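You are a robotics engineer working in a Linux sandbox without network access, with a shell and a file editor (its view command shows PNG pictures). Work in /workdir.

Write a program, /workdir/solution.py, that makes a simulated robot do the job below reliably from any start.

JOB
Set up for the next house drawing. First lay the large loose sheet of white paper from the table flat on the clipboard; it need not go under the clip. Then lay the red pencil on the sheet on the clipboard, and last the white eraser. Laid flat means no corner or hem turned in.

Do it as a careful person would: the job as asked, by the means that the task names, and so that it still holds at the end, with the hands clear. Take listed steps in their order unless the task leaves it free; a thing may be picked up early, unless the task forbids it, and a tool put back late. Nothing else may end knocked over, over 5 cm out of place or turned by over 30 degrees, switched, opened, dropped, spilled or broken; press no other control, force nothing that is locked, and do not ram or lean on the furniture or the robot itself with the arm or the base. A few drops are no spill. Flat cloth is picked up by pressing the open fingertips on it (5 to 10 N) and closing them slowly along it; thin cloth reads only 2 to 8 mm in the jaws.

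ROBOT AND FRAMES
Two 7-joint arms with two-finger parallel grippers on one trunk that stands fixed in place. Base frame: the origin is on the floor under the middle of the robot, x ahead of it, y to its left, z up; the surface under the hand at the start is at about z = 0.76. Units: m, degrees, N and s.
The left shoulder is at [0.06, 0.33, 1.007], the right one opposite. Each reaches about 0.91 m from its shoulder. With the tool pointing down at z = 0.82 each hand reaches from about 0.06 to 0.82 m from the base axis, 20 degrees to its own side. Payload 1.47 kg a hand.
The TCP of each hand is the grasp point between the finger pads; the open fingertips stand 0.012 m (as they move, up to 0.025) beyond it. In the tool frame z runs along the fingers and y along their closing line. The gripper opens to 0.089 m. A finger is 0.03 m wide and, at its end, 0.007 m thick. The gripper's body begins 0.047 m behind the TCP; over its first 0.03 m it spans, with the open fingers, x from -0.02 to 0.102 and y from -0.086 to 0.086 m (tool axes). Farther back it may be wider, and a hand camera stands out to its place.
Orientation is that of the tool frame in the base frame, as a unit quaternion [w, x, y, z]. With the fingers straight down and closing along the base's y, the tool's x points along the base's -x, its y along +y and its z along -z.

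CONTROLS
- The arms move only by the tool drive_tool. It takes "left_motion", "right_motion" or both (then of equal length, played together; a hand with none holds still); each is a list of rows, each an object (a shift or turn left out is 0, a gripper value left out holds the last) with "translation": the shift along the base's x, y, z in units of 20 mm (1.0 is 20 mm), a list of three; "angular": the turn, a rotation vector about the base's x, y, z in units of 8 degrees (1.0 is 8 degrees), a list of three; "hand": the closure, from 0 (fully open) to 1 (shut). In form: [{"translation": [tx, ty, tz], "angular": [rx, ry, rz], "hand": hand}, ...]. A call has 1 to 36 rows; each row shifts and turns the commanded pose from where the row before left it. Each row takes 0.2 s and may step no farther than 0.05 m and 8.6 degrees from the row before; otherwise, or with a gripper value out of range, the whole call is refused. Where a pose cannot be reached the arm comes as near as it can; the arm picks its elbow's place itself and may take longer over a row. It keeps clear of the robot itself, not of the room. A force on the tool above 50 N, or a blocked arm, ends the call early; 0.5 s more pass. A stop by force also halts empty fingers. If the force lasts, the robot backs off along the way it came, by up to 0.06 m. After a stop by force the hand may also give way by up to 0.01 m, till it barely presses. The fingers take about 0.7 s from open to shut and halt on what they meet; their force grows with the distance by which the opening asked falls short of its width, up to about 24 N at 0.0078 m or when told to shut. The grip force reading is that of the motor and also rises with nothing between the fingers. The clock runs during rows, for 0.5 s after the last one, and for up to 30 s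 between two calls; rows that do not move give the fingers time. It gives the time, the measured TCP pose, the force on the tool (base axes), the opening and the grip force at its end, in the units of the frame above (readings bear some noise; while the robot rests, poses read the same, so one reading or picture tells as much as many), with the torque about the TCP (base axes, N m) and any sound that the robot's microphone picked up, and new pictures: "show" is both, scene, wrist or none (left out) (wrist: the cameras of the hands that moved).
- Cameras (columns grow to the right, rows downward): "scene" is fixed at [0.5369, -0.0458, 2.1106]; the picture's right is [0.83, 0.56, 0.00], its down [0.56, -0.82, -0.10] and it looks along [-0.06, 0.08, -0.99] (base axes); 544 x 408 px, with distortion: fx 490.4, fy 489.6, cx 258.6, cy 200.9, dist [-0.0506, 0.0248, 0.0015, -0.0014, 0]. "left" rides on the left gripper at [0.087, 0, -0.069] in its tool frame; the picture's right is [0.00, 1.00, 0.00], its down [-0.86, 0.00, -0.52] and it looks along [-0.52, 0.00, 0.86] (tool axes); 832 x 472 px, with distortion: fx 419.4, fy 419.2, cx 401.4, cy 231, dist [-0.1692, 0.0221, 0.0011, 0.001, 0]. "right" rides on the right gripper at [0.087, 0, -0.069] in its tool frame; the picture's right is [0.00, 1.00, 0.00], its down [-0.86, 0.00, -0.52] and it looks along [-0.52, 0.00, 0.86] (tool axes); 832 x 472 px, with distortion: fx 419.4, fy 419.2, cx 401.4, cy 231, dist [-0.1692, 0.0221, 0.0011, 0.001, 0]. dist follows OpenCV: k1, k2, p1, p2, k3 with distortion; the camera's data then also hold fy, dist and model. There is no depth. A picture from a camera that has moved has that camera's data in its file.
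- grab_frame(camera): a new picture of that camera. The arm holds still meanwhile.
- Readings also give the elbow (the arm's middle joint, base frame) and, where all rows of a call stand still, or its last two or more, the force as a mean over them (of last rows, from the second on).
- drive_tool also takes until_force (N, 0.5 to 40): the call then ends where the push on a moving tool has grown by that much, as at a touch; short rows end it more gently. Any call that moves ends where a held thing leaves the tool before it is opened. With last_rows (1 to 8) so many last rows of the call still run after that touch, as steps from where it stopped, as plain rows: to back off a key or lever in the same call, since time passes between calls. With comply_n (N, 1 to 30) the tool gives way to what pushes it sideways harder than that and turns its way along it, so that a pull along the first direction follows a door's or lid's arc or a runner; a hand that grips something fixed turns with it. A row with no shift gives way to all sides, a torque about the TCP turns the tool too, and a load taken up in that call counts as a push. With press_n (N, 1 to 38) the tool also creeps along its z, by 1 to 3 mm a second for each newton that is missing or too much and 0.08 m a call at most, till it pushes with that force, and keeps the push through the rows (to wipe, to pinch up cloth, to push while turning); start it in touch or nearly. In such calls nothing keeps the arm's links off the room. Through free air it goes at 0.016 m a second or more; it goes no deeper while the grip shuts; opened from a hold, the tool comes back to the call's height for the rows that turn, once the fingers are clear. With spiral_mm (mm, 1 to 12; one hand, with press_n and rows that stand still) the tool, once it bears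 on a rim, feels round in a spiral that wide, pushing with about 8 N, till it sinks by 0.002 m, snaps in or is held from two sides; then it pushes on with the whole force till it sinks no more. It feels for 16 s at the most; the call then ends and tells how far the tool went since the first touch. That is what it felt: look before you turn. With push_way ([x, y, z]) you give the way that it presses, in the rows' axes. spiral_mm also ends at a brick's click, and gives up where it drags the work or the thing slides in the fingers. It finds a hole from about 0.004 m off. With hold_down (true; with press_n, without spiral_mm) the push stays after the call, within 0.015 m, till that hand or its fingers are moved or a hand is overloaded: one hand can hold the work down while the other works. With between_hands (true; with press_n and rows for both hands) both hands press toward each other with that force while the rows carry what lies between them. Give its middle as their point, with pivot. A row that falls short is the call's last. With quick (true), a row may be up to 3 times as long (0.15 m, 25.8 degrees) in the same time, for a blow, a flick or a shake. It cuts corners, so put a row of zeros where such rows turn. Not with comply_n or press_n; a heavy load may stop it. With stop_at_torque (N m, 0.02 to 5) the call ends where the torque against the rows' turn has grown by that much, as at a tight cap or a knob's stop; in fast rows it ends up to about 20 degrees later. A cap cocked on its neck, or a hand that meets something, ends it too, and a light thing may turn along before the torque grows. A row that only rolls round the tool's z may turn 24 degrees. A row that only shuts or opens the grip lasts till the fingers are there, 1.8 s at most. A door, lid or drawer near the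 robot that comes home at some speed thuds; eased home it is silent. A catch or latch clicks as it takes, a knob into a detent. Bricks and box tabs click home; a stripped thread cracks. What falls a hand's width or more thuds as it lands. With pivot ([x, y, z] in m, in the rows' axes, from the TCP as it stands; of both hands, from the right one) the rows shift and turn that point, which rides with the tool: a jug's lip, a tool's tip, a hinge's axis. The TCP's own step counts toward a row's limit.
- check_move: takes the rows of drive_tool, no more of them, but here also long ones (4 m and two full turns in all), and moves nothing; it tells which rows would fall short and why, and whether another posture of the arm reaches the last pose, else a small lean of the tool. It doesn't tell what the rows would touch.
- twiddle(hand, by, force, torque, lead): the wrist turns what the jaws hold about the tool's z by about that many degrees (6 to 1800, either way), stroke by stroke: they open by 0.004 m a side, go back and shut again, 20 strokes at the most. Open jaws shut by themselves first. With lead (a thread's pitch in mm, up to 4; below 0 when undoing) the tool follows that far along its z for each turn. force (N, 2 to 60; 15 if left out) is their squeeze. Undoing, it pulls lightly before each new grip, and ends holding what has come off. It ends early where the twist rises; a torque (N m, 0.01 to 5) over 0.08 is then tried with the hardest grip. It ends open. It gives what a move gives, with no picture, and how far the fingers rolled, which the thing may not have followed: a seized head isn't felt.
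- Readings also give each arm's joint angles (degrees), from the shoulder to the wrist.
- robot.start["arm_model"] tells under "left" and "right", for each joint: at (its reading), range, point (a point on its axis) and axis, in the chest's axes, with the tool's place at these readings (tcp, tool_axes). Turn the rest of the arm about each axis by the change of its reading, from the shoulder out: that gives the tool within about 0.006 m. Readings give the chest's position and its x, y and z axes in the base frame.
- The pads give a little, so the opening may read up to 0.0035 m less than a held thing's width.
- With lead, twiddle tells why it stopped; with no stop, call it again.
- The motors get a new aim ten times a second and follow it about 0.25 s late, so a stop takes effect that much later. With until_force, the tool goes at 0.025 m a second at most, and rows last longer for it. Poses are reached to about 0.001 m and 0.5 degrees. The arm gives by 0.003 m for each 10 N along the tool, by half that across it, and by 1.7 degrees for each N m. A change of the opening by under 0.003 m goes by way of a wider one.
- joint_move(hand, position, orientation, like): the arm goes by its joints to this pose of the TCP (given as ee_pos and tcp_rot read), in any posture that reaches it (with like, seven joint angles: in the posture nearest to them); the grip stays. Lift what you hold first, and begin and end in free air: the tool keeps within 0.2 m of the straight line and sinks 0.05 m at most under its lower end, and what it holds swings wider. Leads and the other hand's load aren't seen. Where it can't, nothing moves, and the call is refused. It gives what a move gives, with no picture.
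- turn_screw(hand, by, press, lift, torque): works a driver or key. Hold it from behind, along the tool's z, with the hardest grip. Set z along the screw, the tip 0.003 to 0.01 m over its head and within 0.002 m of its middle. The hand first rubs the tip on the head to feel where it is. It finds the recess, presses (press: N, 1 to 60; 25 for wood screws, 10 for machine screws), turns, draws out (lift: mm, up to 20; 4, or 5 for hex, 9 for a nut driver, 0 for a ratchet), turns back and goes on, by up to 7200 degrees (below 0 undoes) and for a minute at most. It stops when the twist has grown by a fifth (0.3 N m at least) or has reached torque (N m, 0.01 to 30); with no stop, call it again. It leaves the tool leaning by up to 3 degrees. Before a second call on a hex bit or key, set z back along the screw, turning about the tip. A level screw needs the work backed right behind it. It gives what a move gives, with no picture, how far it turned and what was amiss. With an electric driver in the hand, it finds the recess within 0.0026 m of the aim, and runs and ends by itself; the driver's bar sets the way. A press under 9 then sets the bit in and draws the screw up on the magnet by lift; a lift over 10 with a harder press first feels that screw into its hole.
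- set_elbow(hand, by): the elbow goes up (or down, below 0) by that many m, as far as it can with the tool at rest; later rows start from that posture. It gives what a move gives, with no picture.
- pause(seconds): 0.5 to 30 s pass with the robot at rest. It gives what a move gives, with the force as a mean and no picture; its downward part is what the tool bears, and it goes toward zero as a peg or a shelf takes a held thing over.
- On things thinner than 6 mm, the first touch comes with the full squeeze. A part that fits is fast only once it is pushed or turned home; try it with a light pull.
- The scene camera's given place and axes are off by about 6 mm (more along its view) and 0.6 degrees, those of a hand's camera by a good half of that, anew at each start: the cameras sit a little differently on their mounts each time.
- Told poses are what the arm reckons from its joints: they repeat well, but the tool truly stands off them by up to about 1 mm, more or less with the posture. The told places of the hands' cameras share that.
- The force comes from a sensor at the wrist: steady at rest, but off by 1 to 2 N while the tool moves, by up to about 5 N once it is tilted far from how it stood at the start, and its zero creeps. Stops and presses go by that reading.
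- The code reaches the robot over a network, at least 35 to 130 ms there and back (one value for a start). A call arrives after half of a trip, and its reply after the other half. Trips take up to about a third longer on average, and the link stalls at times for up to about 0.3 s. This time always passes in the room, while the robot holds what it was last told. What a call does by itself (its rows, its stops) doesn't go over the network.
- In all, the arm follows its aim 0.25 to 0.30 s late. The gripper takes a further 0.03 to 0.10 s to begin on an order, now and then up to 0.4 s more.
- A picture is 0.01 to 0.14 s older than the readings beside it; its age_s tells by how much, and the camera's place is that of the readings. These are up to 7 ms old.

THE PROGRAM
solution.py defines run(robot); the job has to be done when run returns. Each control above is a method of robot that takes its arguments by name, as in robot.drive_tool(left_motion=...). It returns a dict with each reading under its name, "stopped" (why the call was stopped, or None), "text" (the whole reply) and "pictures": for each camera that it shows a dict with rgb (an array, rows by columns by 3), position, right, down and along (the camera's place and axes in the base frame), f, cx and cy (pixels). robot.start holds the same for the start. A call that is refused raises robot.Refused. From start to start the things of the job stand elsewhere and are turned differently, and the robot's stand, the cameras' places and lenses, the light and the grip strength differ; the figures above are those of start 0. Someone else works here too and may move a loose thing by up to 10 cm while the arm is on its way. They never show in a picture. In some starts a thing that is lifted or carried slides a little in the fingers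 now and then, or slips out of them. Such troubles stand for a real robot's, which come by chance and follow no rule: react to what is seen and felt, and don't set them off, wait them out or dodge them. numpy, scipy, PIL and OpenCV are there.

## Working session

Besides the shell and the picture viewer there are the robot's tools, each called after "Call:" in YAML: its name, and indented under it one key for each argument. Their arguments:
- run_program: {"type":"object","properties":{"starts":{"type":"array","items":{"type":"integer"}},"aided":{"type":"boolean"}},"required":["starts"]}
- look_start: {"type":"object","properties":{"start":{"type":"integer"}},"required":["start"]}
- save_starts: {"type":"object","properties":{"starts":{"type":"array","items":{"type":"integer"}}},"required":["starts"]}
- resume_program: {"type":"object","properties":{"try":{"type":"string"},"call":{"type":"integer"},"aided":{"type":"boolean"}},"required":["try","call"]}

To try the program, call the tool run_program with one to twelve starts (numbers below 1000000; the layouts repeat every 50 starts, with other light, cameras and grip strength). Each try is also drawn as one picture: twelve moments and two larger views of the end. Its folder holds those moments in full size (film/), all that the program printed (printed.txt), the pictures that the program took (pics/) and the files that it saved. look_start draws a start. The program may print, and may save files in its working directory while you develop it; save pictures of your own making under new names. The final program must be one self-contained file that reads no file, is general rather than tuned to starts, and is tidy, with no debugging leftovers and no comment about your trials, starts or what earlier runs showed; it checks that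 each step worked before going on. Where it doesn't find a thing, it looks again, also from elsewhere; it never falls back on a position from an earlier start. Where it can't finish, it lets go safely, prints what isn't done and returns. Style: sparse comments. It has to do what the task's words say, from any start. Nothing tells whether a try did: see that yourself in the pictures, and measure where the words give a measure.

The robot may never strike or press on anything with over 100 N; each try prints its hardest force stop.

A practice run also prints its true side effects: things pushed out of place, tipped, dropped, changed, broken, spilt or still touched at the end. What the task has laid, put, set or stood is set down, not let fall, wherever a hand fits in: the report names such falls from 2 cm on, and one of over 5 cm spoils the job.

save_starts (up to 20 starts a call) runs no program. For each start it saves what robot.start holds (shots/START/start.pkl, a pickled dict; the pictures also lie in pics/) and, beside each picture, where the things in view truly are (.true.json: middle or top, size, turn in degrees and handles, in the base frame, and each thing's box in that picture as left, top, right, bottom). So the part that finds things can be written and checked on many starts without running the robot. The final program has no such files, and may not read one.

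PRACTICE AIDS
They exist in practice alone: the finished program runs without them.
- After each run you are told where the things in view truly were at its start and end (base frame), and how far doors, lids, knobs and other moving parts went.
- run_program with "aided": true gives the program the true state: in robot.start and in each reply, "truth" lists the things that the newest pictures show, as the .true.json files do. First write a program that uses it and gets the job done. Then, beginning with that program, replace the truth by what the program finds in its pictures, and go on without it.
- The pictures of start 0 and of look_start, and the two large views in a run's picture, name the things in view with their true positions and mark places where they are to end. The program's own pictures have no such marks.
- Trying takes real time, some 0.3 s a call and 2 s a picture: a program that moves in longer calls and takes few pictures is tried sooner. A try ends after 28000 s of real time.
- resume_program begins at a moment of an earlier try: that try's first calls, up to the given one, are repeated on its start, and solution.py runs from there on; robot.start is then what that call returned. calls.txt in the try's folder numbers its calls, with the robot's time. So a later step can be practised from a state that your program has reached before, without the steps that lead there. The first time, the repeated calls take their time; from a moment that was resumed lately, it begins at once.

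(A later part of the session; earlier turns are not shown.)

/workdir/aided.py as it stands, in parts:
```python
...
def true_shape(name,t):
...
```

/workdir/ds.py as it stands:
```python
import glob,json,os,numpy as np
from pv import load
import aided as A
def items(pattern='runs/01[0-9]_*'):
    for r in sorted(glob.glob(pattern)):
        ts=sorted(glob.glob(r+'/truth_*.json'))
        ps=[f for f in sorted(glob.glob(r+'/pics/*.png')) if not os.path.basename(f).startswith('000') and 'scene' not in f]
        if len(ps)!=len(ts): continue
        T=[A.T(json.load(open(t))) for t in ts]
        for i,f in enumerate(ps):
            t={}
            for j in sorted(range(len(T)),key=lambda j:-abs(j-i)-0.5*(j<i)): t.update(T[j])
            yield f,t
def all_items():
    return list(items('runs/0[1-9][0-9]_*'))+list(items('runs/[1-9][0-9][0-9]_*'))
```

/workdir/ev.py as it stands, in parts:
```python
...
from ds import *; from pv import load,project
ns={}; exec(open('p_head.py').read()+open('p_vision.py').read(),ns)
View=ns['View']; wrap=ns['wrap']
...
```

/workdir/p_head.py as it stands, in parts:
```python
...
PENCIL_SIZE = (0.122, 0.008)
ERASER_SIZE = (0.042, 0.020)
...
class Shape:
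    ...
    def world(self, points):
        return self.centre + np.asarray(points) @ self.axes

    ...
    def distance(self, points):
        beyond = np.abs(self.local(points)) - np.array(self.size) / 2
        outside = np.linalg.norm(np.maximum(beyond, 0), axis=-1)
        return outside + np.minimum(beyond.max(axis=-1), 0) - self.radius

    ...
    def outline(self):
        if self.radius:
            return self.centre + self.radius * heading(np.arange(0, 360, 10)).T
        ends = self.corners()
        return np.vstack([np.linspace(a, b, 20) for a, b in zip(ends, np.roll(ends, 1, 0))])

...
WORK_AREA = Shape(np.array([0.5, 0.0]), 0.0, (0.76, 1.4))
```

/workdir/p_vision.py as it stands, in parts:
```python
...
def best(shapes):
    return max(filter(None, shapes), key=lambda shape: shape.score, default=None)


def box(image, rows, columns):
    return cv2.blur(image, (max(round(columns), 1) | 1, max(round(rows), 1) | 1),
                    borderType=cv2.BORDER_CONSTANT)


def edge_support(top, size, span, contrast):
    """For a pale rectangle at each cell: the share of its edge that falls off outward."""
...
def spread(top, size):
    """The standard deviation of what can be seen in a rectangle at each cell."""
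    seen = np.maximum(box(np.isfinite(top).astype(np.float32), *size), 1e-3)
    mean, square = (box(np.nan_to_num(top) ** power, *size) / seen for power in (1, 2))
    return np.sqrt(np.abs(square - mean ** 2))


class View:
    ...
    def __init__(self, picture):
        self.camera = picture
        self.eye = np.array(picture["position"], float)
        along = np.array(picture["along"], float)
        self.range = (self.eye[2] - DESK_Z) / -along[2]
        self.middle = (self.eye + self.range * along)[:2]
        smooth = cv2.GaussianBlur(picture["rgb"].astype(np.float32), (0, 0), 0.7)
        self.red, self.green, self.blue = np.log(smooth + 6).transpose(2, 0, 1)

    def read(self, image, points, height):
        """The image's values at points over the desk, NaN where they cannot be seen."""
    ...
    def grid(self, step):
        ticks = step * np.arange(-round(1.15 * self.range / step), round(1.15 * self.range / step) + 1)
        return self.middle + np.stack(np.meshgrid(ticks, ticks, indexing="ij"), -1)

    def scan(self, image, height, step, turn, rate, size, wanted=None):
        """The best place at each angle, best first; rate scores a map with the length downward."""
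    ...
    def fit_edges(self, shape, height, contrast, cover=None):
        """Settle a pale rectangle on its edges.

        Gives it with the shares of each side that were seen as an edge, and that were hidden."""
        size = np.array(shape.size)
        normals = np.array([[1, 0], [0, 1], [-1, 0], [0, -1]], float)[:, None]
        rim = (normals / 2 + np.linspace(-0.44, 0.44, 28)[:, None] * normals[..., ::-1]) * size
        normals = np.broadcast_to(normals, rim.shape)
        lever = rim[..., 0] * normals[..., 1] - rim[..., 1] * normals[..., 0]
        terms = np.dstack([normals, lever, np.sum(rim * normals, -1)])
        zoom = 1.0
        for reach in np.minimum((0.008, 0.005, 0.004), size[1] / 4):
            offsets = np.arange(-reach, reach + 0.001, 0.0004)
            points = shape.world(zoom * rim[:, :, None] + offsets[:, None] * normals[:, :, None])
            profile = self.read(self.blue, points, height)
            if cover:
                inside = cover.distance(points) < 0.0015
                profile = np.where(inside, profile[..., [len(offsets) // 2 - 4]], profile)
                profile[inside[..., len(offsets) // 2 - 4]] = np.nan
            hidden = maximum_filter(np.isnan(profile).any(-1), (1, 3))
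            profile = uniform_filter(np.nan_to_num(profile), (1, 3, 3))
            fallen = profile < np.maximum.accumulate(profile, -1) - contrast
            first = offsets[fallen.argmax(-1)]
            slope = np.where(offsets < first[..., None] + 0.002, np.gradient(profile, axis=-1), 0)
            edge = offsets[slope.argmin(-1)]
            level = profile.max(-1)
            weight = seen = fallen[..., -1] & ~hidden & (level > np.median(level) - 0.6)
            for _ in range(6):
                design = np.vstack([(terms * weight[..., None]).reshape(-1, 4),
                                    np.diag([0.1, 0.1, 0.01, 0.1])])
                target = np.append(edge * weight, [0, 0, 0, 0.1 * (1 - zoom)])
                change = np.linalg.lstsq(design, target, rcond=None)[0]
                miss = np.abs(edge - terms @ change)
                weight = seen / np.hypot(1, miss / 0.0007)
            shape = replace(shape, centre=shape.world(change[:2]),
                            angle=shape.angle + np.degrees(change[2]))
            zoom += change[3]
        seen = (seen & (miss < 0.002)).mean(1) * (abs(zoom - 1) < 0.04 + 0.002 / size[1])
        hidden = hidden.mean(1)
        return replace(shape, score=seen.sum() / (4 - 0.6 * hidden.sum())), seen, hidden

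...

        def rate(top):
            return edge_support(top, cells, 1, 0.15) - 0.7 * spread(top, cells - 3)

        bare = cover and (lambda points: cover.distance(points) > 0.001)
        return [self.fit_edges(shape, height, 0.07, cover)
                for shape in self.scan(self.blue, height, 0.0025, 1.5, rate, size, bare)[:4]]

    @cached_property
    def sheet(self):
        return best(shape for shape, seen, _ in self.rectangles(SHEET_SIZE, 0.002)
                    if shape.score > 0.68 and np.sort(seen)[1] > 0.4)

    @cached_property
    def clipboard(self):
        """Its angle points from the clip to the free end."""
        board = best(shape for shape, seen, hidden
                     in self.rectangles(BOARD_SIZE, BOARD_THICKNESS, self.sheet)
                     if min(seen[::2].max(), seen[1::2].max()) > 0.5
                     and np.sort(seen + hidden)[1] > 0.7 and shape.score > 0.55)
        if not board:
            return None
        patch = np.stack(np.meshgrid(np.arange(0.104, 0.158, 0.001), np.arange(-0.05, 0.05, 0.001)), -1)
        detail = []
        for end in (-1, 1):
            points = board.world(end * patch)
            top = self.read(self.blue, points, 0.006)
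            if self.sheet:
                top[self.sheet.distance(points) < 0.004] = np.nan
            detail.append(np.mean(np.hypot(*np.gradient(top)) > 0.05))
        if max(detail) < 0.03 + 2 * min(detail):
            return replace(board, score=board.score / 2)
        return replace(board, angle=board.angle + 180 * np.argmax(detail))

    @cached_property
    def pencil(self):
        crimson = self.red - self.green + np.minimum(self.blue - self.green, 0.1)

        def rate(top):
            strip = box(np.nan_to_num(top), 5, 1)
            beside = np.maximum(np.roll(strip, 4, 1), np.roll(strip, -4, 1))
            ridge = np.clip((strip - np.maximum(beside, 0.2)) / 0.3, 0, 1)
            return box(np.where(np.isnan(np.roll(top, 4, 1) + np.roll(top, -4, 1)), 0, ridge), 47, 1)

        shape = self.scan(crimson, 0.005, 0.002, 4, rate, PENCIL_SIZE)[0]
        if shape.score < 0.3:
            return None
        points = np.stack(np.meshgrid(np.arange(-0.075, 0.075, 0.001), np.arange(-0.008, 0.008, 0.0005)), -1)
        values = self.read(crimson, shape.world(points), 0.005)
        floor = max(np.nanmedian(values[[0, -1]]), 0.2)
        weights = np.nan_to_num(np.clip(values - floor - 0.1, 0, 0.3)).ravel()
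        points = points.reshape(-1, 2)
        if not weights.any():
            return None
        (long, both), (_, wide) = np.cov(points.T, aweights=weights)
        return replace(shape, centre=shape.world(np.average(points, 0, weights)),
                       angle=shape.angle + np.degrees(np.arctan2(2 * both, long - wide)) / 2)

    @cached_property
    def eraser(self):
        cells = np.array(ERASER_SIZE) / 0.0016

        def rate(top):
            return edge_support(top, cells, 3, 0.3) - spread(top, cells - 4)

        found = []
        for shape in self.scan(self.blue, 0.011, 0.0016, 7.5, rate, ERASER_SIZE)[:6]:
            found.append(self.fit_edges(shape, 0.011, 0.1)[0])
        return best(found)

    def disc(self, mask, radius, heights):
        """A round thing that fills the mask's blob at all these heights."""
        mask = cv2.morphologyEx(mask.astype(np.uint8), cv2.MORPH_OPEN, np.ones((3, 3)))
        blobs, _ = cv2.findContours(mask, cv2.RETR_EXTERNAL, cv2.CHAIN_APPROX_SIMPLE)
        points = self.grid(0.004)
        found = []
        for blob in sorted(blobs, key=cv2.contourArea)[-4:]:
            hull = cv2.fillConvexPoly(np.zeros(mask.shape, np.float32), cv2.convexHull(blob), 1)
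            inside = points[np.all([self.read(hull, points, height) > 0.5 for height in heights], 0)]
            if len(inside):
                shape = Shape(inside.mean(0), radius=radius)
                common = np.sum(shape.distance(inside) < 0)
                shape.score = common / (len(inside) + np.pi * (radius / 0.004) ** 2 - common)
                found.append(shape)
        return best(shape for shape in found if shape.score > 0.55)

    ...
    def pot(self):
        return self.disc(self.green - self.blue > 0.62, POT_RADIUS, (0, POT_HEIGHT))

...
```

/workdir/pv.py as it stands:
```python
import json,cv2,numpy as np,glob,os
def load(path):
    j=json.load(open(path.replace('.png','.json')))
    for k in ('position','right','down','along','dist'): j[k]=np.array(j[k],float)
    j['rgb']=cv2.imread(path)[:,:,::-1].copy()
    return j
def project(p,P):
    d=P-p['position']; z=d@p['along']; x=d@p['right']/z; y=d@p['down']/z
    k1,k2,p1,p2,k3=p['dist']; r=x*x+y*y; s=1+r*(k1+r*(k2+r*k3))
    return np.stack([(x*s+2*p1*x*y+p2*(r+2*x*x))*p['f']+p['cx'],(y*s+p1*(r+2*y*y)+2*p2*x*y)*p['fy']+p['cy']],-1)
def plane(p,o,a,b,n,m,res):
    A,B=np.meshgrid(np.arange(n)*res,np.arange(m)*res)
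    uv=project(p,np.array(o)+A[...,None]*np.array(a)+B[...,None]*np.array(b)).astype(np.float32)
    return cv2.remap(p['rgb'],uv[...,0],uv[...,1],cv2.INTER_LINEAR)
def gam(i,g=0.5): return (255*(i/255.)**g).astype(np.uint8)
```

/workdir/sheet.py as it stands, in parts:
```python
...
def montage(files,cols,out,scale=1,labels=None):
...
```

View /workdir/v/a.png

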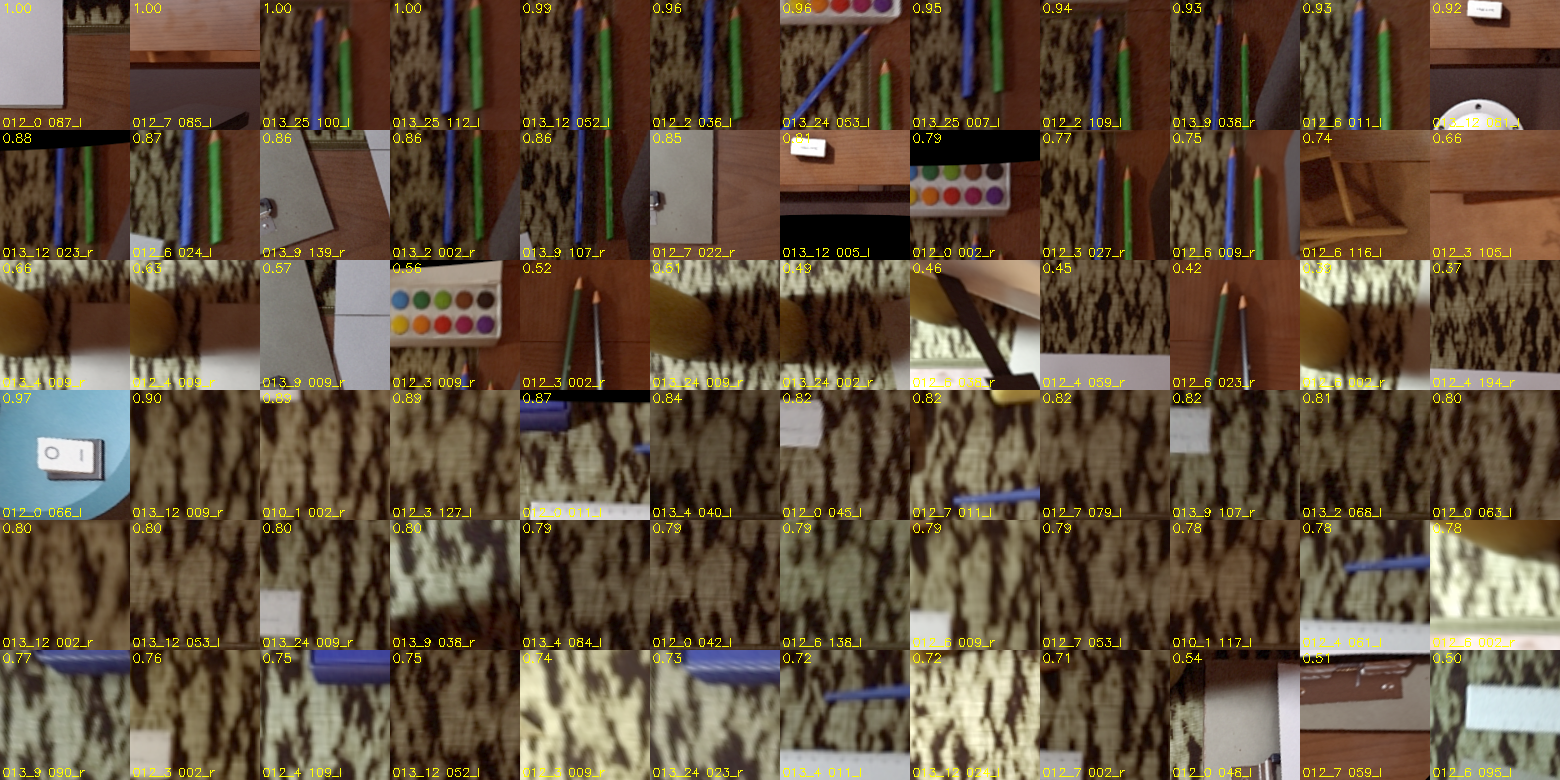

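```bash
cd /workdir && cat > st2.py <<'E'
from ev import *
def feat(a):
    f,t=a; v=View(load(f)); out=[]
    s=v.pencil; g=A.true_shape('pencil',t)
    if s:
        P=np.stack(np.meshgrid(np.arange(-0.04,0.04,0.002),np.arange(-0.003,0.0031,0.0005)),-1)
        rg=v.read(v.red-v.green,s.world(P),0.005); bg=v.read(v.blue-v.green,s.world(P),0.005); r=v.read(v.red,s.world(P),0.005)
        k=np.nan_to_num(rg+bg).argmax(0); i=np.arange(len(k))
        out.append(('pencil',np.linalg.norm(s.centre-g.centre)<0.02,f,[np.nanmedian(x[k,i]) for x in(rg,bg,r)]+[np.nanpercentile(rg[k,i],20),np.nanmedian((rg+bg)[k,i])]))
    s=v.eraser; g=A.true_shape('eraser',t)
    if s:
        P=np.stack(np.meshgrid(np.linspace(-.017,.017,18),np.linspace(-.007,.007,8)),-1)
        Q=ns['Shape'](s.centre,s.angle,(0.07,0.05)).outline()
        I=[v.read(x,s.world(P),0.011) for x in(v.red-v.green,v.blue-v.green,v.blue)]
        O=[v.read(x,Q,0.0) for x in(v.red-v.green,v.blue-v.green,v.blue)]
        out.append(('eraser',np.linalg.norm(s.centre-g.centre)<0.014,f,[np.nanmedian(x) for x in I]+[np.nanmedian(I[2])-np.nanpercentile(v.blue,90),np.nanmedian(I[2])-np.nanpercentile(O[2],75),np.nanmedian(O[0])]))
    return out
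if __name__=='__main__':
  with Pool(2) as P: R=sum(P.map(feat,all_items()),[])
  for n in('pencil','eraser'):
    for ok in(True,False):
        a=np.array([x[3] for x in R if x[0]==n and x[1]==ok]); print(n,ok,len(a)); print(np.nanpercentile(a,[0,2,10,50,90,98,100],axis=0).T.round(2))
E
python3 st2.py 2>/dev/null
```

```text
pencil True 141
[[ 0.66  0.85  1.09  1.55  1.71  1.8   1.9 ]
 [-0.02  0.01  0.05  0.13  0.22  0.28  0.36]
 [ 3.64  3.73  3.86  4.32  4.92  5.14  5.25]
 [ 0.47  0.61  0.89  1.39  1.59  1.69  1.79]
 [ 0.7   0.92  1.15  1.69  1.85  1.93  2.06]]
pencil False 86
[[ 0.18  0.24  0.3   0.45  0.92  1.08  1.27]
 [-0.52 -0.4  -0.25  0.55  0.68  0.79  0.81]
 [ 2.66  2.66  2.77  3.13  3.57  4.06  4.61]
 [ 0.14  0.17  0.21  0.37  0.82  0.97  0.99]
 [ 0.35  0.38  0.47  0.88  1.1   1.28  1.64]]
eraser True 143
[[-0.1  -0.1  -0.03 -0.    0.02  0.02  0.02]
 [-0.04 -0.04 -0.02  0.    0.05  0.05  0.05]
 [ 4.99  5.01  5.14  5.39  5.56  5.56  5.56]
 [-0.12 -0.09  0.03  0.32  0.63  0.73  0.74]
 [-0.02  0.58  0.87  1.39  1.73  1.81  1.88]
 [ 0.05  0.19  0.22  0.46  0.56  0.59  0.67]]
eraser False 86
[[-0.49 -0.05 -0.01  0.17  0.22  0.27  0.36]
 [-0.45 -0.44 -0.41 -0.35 -0.19  0.03  0.16]
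 [ 2.98  3.56  3.63  4.02  4.88  5.41  5.48]
 [-1.79 -1.61 -1.59 -0.98 -0.11  0.17  0.41]
 [-0.92 -0.91 -0.06  0.3   0.49  0.53  0.74]
 [-0.4  -0.    0.04  0.24  0.39  0.48  0.53]]
```

```bash
cd /workdir && python3 - <<'E'
from ev import *; from pv import *; from sheet import montage
ims=[]
for r,n in [('012_start0','004'),('012_start3','004'),('012_start7','004'),('013_start9','004'),('013_start12','004'),('013_start24','004'),('013_start25','004'),('012_start6','004'),('010_start1','004'),('013_start4','004')]:
    f=sorted(glob.glob(f'runs/{r}/pics/*_left.png'))[1]; t=[t for g,t in all_items() if g==f][0]; p=load(f); v=View(p)
    c=A.true_shape('pot',t).centre; u=project(p,np.array([*c,0.81])).astype(int)
    sl=(slice(max(u[1]-80,0),u[1]+80),slice(u[0]-80,u[0]+80))
    g=np.log(np.exp(v.green)+14); b=np.log(np.exp(v.blue)+14)
    y=np.clip((v.green-v.blue)[sl]/1.2*255,0,255).astype(np.uint8); y2=np.clip((g-b)[sl]/1.0*255,0,255).astype(np.uint8)
    ims.append(np.vstack([cv2.copyMakeBorder(i,0,160-i.shape[0],0,0,0) for i in(gam(p['rgb'][sl],0.7)[:,:,::-1],cv2.applyColorMap(y,cv2.COLORMAP_JET),cv2.applyColorMap(y2,cv2.COLORMAP_JET))]))
montage(ims,10,'v/a.png')
E
```

```text
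(no output)
```

View /workdir/v/a.png

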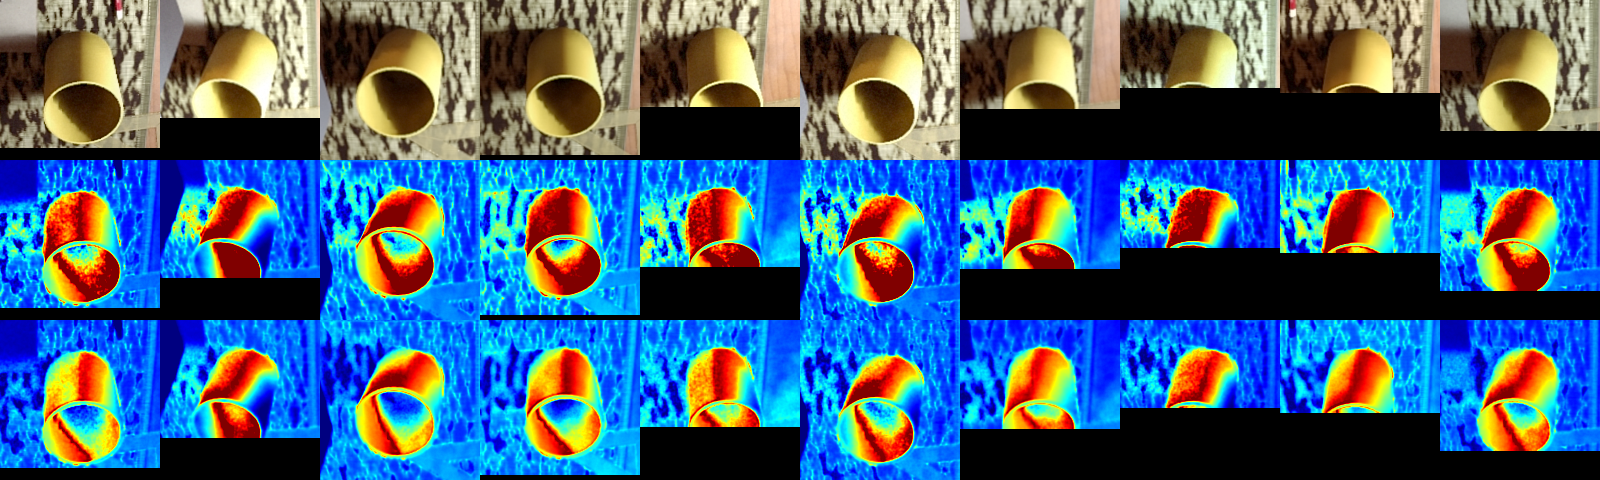

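```bash
cd /workdir && python3 - <<'E'
s=open('p_vision.py').read()
s=s.replace("np.log(smooth + 6)","np.log(smooth + 20)")
s=s.replace('''        terms = np.dstack([normals, lever, np.sum(rim * normals, -1)])
        zoom = 1.0
''','''        terms = np.dstack([normals, lever, rim * normals])
        zoom = np.ones(2)
''')
s=s.replace('''.reshape(-1, 4),
                                    np.diag([0.1, 0.1, 0.01, 0.1])])
                target = np.append(edge * weight, [0, 0, 0, 0.1 * (1 - zoom)])''','''.reshape(-1, 5),
                                    np.diag([0.1, 0.1, 0.01, *(0.3 * size)])])
                target = np.append(edge * weight, [0, 0, 0, *(0.3 * size * (1 - zoom))])''')
s=s.replace('''            zoom += change[3]
        seen = (seen & (miss < 0.002)).mean(1) * (abs(zoom - 1) < 0.04 + 0.002 / size[1])''','''            zoom += change[3:]
        seen = (seen & (miss < 0.002)).mean(1) * np.all(size * abs(zoom - 1) < 0.009 + 0.01 * size)''')
a=s.index("    @cached_property\n    def pencil"); b=s.index("    def disc(")
s=s[:a]+'''    @cached_property
    def pencil(self):
        crimson = self.red - self.green - np.abs(self.blue - self.green - 0.1)

        def rate(top):
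            strip = box(np.nan_to_num(top), 5, 1)
            beside = np.maximum(np.roll(strip, 4, 1), np.roll(strip, -4, 1))
            ridge = np.clip((strip - np.maximum(beside, 0.2)) / 0.5, 0, 1)
            beyond = box(ridge, 15, 3)
            return box(ridge, 47, 1) - np.maximum(np.roll(beyond, 38, 0), np.roll(beyond, -38, 0))

        shape = self.scan(crimson, 0.005, 0.002, 4, rate, PENCIL_SIZE)[0]
        if shape.score < 0.45:
            return None
        points = patch(-0.075, 0.075, 0.008)
        values = self.read(crimson, shape.world(points), 0.005)
        weights = np.nan_to_num(np.clip(values - 0.35, 0, 0.2)).ravel()
        points = points.reshape(-1, 2)
        (long, both), (_, wide) = np.cov(points.T, aweights=weights + 1e-9)
        return replace(shape, centre=shape.world(np.average(points, 0, weights + 1e-9)),
                       angle=shape.angle + np.degrees(np.arctan2(2 * both, long - wide)) / 2)

    @cached_property
    def eraser(self):
        colours = np.array([self.red, self.green, self.blue])
        white = colours.min(0) - np.ptp(colours, axis=0)
        bright = np.percentile(white, 95)
        cells = np.array(ERASER_SIZE) / 0.0016

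        def rate(top):
            return edge_support(top, cells, 3, 0.3) - spread(top, cells - 4)

        def off_lamp(points):
            around = self.read(self.green - self.red, points, 0.03)
            return box((around > 0.2).astype(np.float32), 45, 45) < 0.15

        found = []
        for shape in self.scan(np.maximum(white, bright - 0.9), 0.011, 0.0016, 7.5, rate,
                               ERASER_SIZE, off_lamp)[:4]:
            shape, seen, _ = self.fit_edges(shape, 0.011, 0.1)
            face = shape.world(patch(-0.016, 0.016, 0.005))
            level, blue = (np.median(self.read(image, face, 0.011)) for image in (white, self.blue))
            if shape.score > 0.72 and seen.min() > 0.3 and level > max(bright - 0.4, blue - 0.2):
                found.append(shape)
        return best(found) or self.eraser_on_sheet

    @cached_property
    def eraser_on_sheet(self):
        """White on white, it shows only by its shaded sides and its shadow."""
        if not self.sheet:
            return None
        cells = np.array(ERASER_SIZE) / 0.001 - 2

        def rate(top):
            return edge_support(cv2.erode(top, np.ones((3, 3))), cells, 2, 0.08)

        shape = self.scan(self.blue, 0.015, 0.001, 7.5, rate, ERASER_SIZE,
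                          lambda points: self.sheet.distance(points) < -0.005)[0]
        return shape if shape.score > 0.55 else None

'''+s[b:]
s=s.replace('''        patch = np.stack(np.meshgrid(np.arange(0.104, 0.158, 0.001), np.arange(-0.05, 0.05, 0.001)), -1)
''','').replace("board.world(end * patch)","board.world(end * patch(0.104, 0.158, 0.05))")
s=s.replace('''def box(''','''def patch(first, last, half_width):
    """Points 1 mm apart over a stretch of a shape's long axis."""
    return np.stack(np.meshgrid(np.arange(first, last, 0.001),
                                np.arange(-half_width, half_width + 1e-4, 0.001)), -1)


def box(''',1)
s=s.replace("self.green - self.blue > 0.62","(self.green - self.blue > 0.45) & (self.red - self.green < 0.6)")
s=s.replace("for shape in found if shape.score > 0.55)","for shape in found if shape.score > 0.55 and WORK_AREA.distance(shape.centre) < 0)")
open('p_vision.py','w').write(s)
E
python3 fp.py pencil; python3 fp.py eraser; python3 - <<'E'
import cv2,numpy as np
L=[cv2.imread(f'/workdir/v/{n}.png') for n in('pencil','eraser')]
cv2.imwrite('/workdir/v/a.png',np.vstack(L))
from ev import *
import collections
S=collections.defaultdict(list)
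for r in sorted(glob.glob('runs/01[0-3]_*')):
    ts=sorted(glob.glob(r+'/truth_*.json')); T=sum([json.load(open(t))['truth'] for t in ts[::-1]],[])
    fs=sorted(glob.glob(r+'/pics/*_right.png'))
    if len(fs)<2: continue
    v=View(load(fs[1])); sh=v.sheet
    W=[np.nanmedian(v.read(x,sh.world(ns['patch'](-.1,.1,.05)),0)) for x in(v.red-v.green,v.blue-v.green)]
    for o in {(o['name'],o['size'][0]):o for o in T if o['name'] in('hard pencil','soft pencil','colour pencil')}.values():
        s=ns['Shape'](np.array(o['centre'][:2]),o['yaw']); P=s.world(ns['patch'](-.04,.04,.008))
        rg,bg,rr=[v.read(x,P,0.005) for x in(v.red-v.green,v.blue-v.green,v.red)]
        if np.isfinite(rg).mean()>0.9:
            k=np.nanmean(rg-np.maximum(bg,0),1).argmin(); S[o['name'],o['size'][0]].append([np.nanmedian(x[k]) for x in(rg,bg,rr)]+W)
    P=sh.centre+[0.17,0]+ns['patch'](-.04,.04,.08); rg=cv2.blur(v.read(v.red-v.green,P,0),(3,3)); S['mat min'].append([np.nanpercentile(rg,0.1),np.nanmax(v.read(v.blue-v.green,P,0)),0]+W)
for k,a in S.items(): print(k,len(a),np.min(a,0).round(2),np.max(a,0).round(2))
E
```

```text
pencil ok 163 bad 5 miss 11 ok scores [0.46 0.52 0.54 0.84 0.95] rms [7.4 3.6]
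eraser ok 139 bad 36 miss 7 ok scores [0.88 0.92 0.93 1.   1.  ] rms [2.8 2.5]
mat min 13 [ 0.06 -0.04  0.    0.02 -0.06] [0.17 0.06 0.   0.1  0.05]
('hard pencil', 0.172) 8 [-0.13 -0.3   3.74  0.02 -0.06] [-0.04 -0.06  4.22  0.1   0.05]
('soft pencil', 0.148) 6 [ 0.   -0.01  4.36  0.02 -0.06] [0.04 0.07 4.81 0.07 0.05]
('colour pencil', 0.175) 2 [-0.12  0.77  3.81  0.02  0.04] [-0.12  0.79  3.88  0.04  0.05]
('colour pencil', 0.145) 1 [-0.58 -0.76  3.9   0.04  0.05] [-0.58 -0.76  3.9   0.04  0.05]
```

View /workdir/v/a.png

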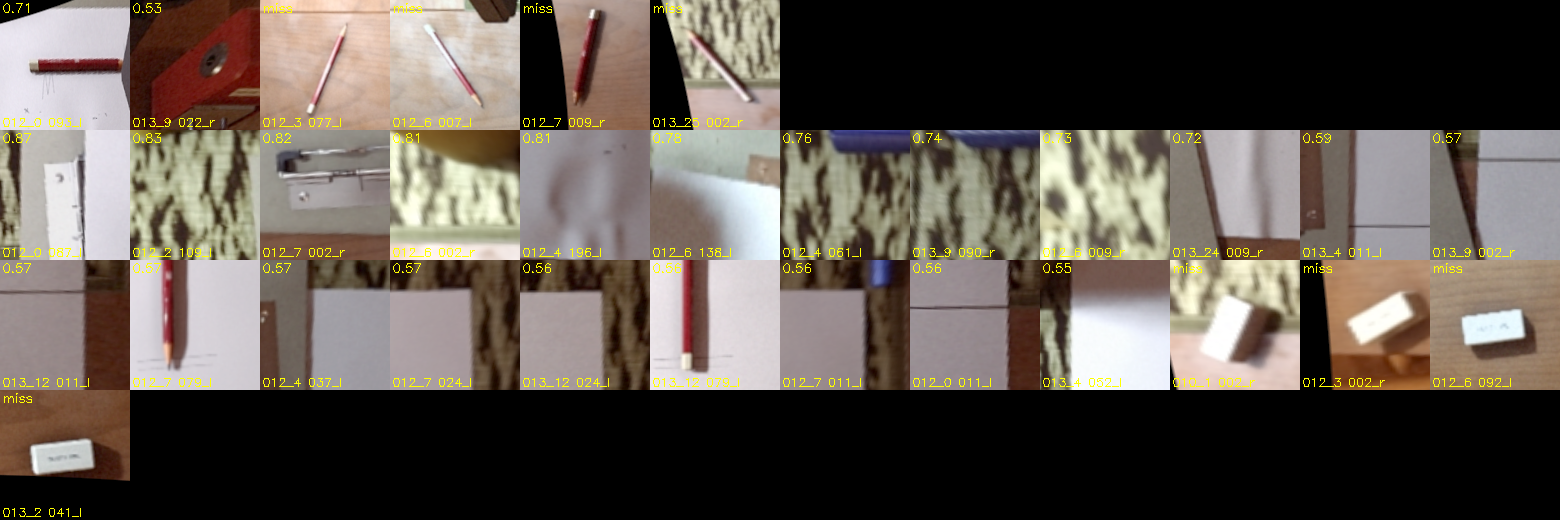

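```bash
cd /workdir && python3 - <<'E'
s=open('p_vision.py').read()
s=s.replace("np.maximum(beside, 0.2)) / 0.5","np.maximum(beside, 0.15)) / 0.35").replace("if shape.score < 0.45:","if shape.score < 0.4:").replace("values - 0.35, 0, 0.2","values - 0.3, 0, 0.15")
s=s.replace("shape = self.scan(crimson, 0.005, 0.002, 4, rate, PENCIL_SIZE)[0]","shape = self.scan(crimson, 0.005, 0.002, 4, rate, PENCIL_SIZE)[0]")
a=s.index("            face = shape.world("); b=s.index("    def disc(")
s=s[:a]+'''            face = shape.world(patch(-0.016, 0.016, 0.005))
            level, hue = (np.median(self.read(image, face, 0.011)) for image in (white, tint))
            around = self.read(white, replace(shape, size=(0.066, 0.044)).outline(), 0)
            if (shape.score > 0.84 and hue < 0.16 and level > bright - 0.4
                    and np.mean(around < level - 0.3) > 0.75):
                found.append(shape)
        return best(found)

    @cached_property
    def eraser_on_sheet(self):
        """White on white, it shows only by its shaded sides and its shadow."""
        if not self.sheet:
            return None
        cells = np.array(ERASER_SIZE) / 0.001 - 2

        def rate(top):
            top = np.where(np.isnan(top), np.nan, cv2.erode(np.nan_to_num(top, nan=9), np.ones((3, 3))))
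            return (edge_support(top, cells, 2, 0.08) + edge_support(top, cells, 3, 0.4)) / 2

        shape = self.scan(self.blue, 0.015, 0.001, 7.5, rate, ERASER_SIZE,
                          lambda points: self.sheet.distance(points) < -0.012)[0]
        return shape if shape.score > 0.2 else None

    @cached_property
    def clutter(self):
        """Points of the green and blue things, which stand out from the wood and the mat."""
        points = self.grid(0.002)
        cool = np.maximum(self.green - self.red + 0.02, self.blue - self.red - 0.2)
        cool = self.read(cool, points, 0.004)
        if self.sheet:
            cool -= np.nanmedian(cool[self.sheet.distance(points) < 0]) + 0.04
        mask = cv2.morphologyEx((cool > 0).astype(np.uint8), cv2.MORPH_OPEN, np.ones((2, 2))) > 0
        for shape in filter(None, (self.sheet, self.clipboard)):
            mask &= shape.distance(points) > 0.004
        return points[mask]

'''+s[b:]
s=s.replace('''        white = colours.min(0) - np.ptp(colours, axis=0)
''','''        tint = np.ptp(colours, axis=0)
        white = colours.min(0) - tint
''')
s=s.replace("            shape, seen, _ = self.fit_edges(shape, 0.011, 0.1)\n","            shape = self.fit_edges(shape, 0.011, 0.1)[0]\n")
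open('p_vision.py','w').write(s)
E
python3 fp.py pencil; python3 fp.py eraser; python3 - <<'E'
import cv2,numpy as np
L=[cv2.imread(f'/workdir/v/{n}.png') for n in('pencil','eraser')]
from ev import *; from pv import *; from sheet import montage
T=[];F=[]
for f,t in all_items():
    s=A.true_shape('sheet',t); b=A.true_shape('clipboard',t)
    if np.linalg.norm(s.centre-b.centre)>0.06: continue
    v=View(load(f))
    if not v.sheet or np.linalg.norm(v.middle-s.centre)>0.12: continue
    e=v.eraser_on_sheet; g=A.true_shape('eraser',t)
    if s.distance(g.centre)<0: T.append((round(e.score,2),int(1000*np.linalg.norm(e.centre-g.centre))) if e else None)
    elif e: F.append(round(e.score,2))
print(T,sorted(F))
ims=[]
for r in ['012_start0','012_start3','012_start6','012_start7','013_start9','013_start24','013_start25','013_start12']:
    p=load(sorted(glob.glob(f'runs/{r}/pics/*_right.png'))[1]); v=View(p)
    im=gam(plane(p,[0.82,0.0,0.76],[0,-1,0],[-1,0,0],390,300,0.002),0.7)[:,:,::-1].copy()
    for x,y in v.clutter: cv2.circle(im,(int(-y/0.002),int((0.82-x)/0.002)),0,(0,255,255))
    ims.append(im)
montage(ims,4,'v/b.png')
cv2.imwrite('/workdir/v/a.png',np.vstack(L+[cv2.imread('v/b.png')]))
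E
```

```text
pencil ok 164 bad 21 miss 5 ok scores [0.57 0.74 0.78 0.94 0.99] rms [6.8 3.9]
eraser ok 129 bad 0 miss 24 ok scores [0.93 0.99 1.   1.   1.  ] rms [2.9 2.5]
[(0.76, 3), (0.77, 0), (0.73, 2), (0.47, 44), (0.94, 2), (0.72, 1), (0.75, 4)] [0.2, 0.2, 0.21, 0.22, 0.22, 0.22, 0.22, 0.22, 0.22, 0.22, 0.22, 0.23, 0.23, 0.23, 0.23, 0.23, 0.23, 0.24, 0.24, 0.24, 0.26, 0.27, 0.28, 0.28, 0.31, 0.31, 0.34, 0.34, 0.38, 0.38, 0.38, 0.38, 0.38, 0.39, 0.39, 0.39, 0.39, 0.39, 0.4, 0.4, 0.4, 0.4, 0.4, 0.4, 0.43, 0.45, 0.46, 0.47, 0.49, 0.5, 0.81]
```

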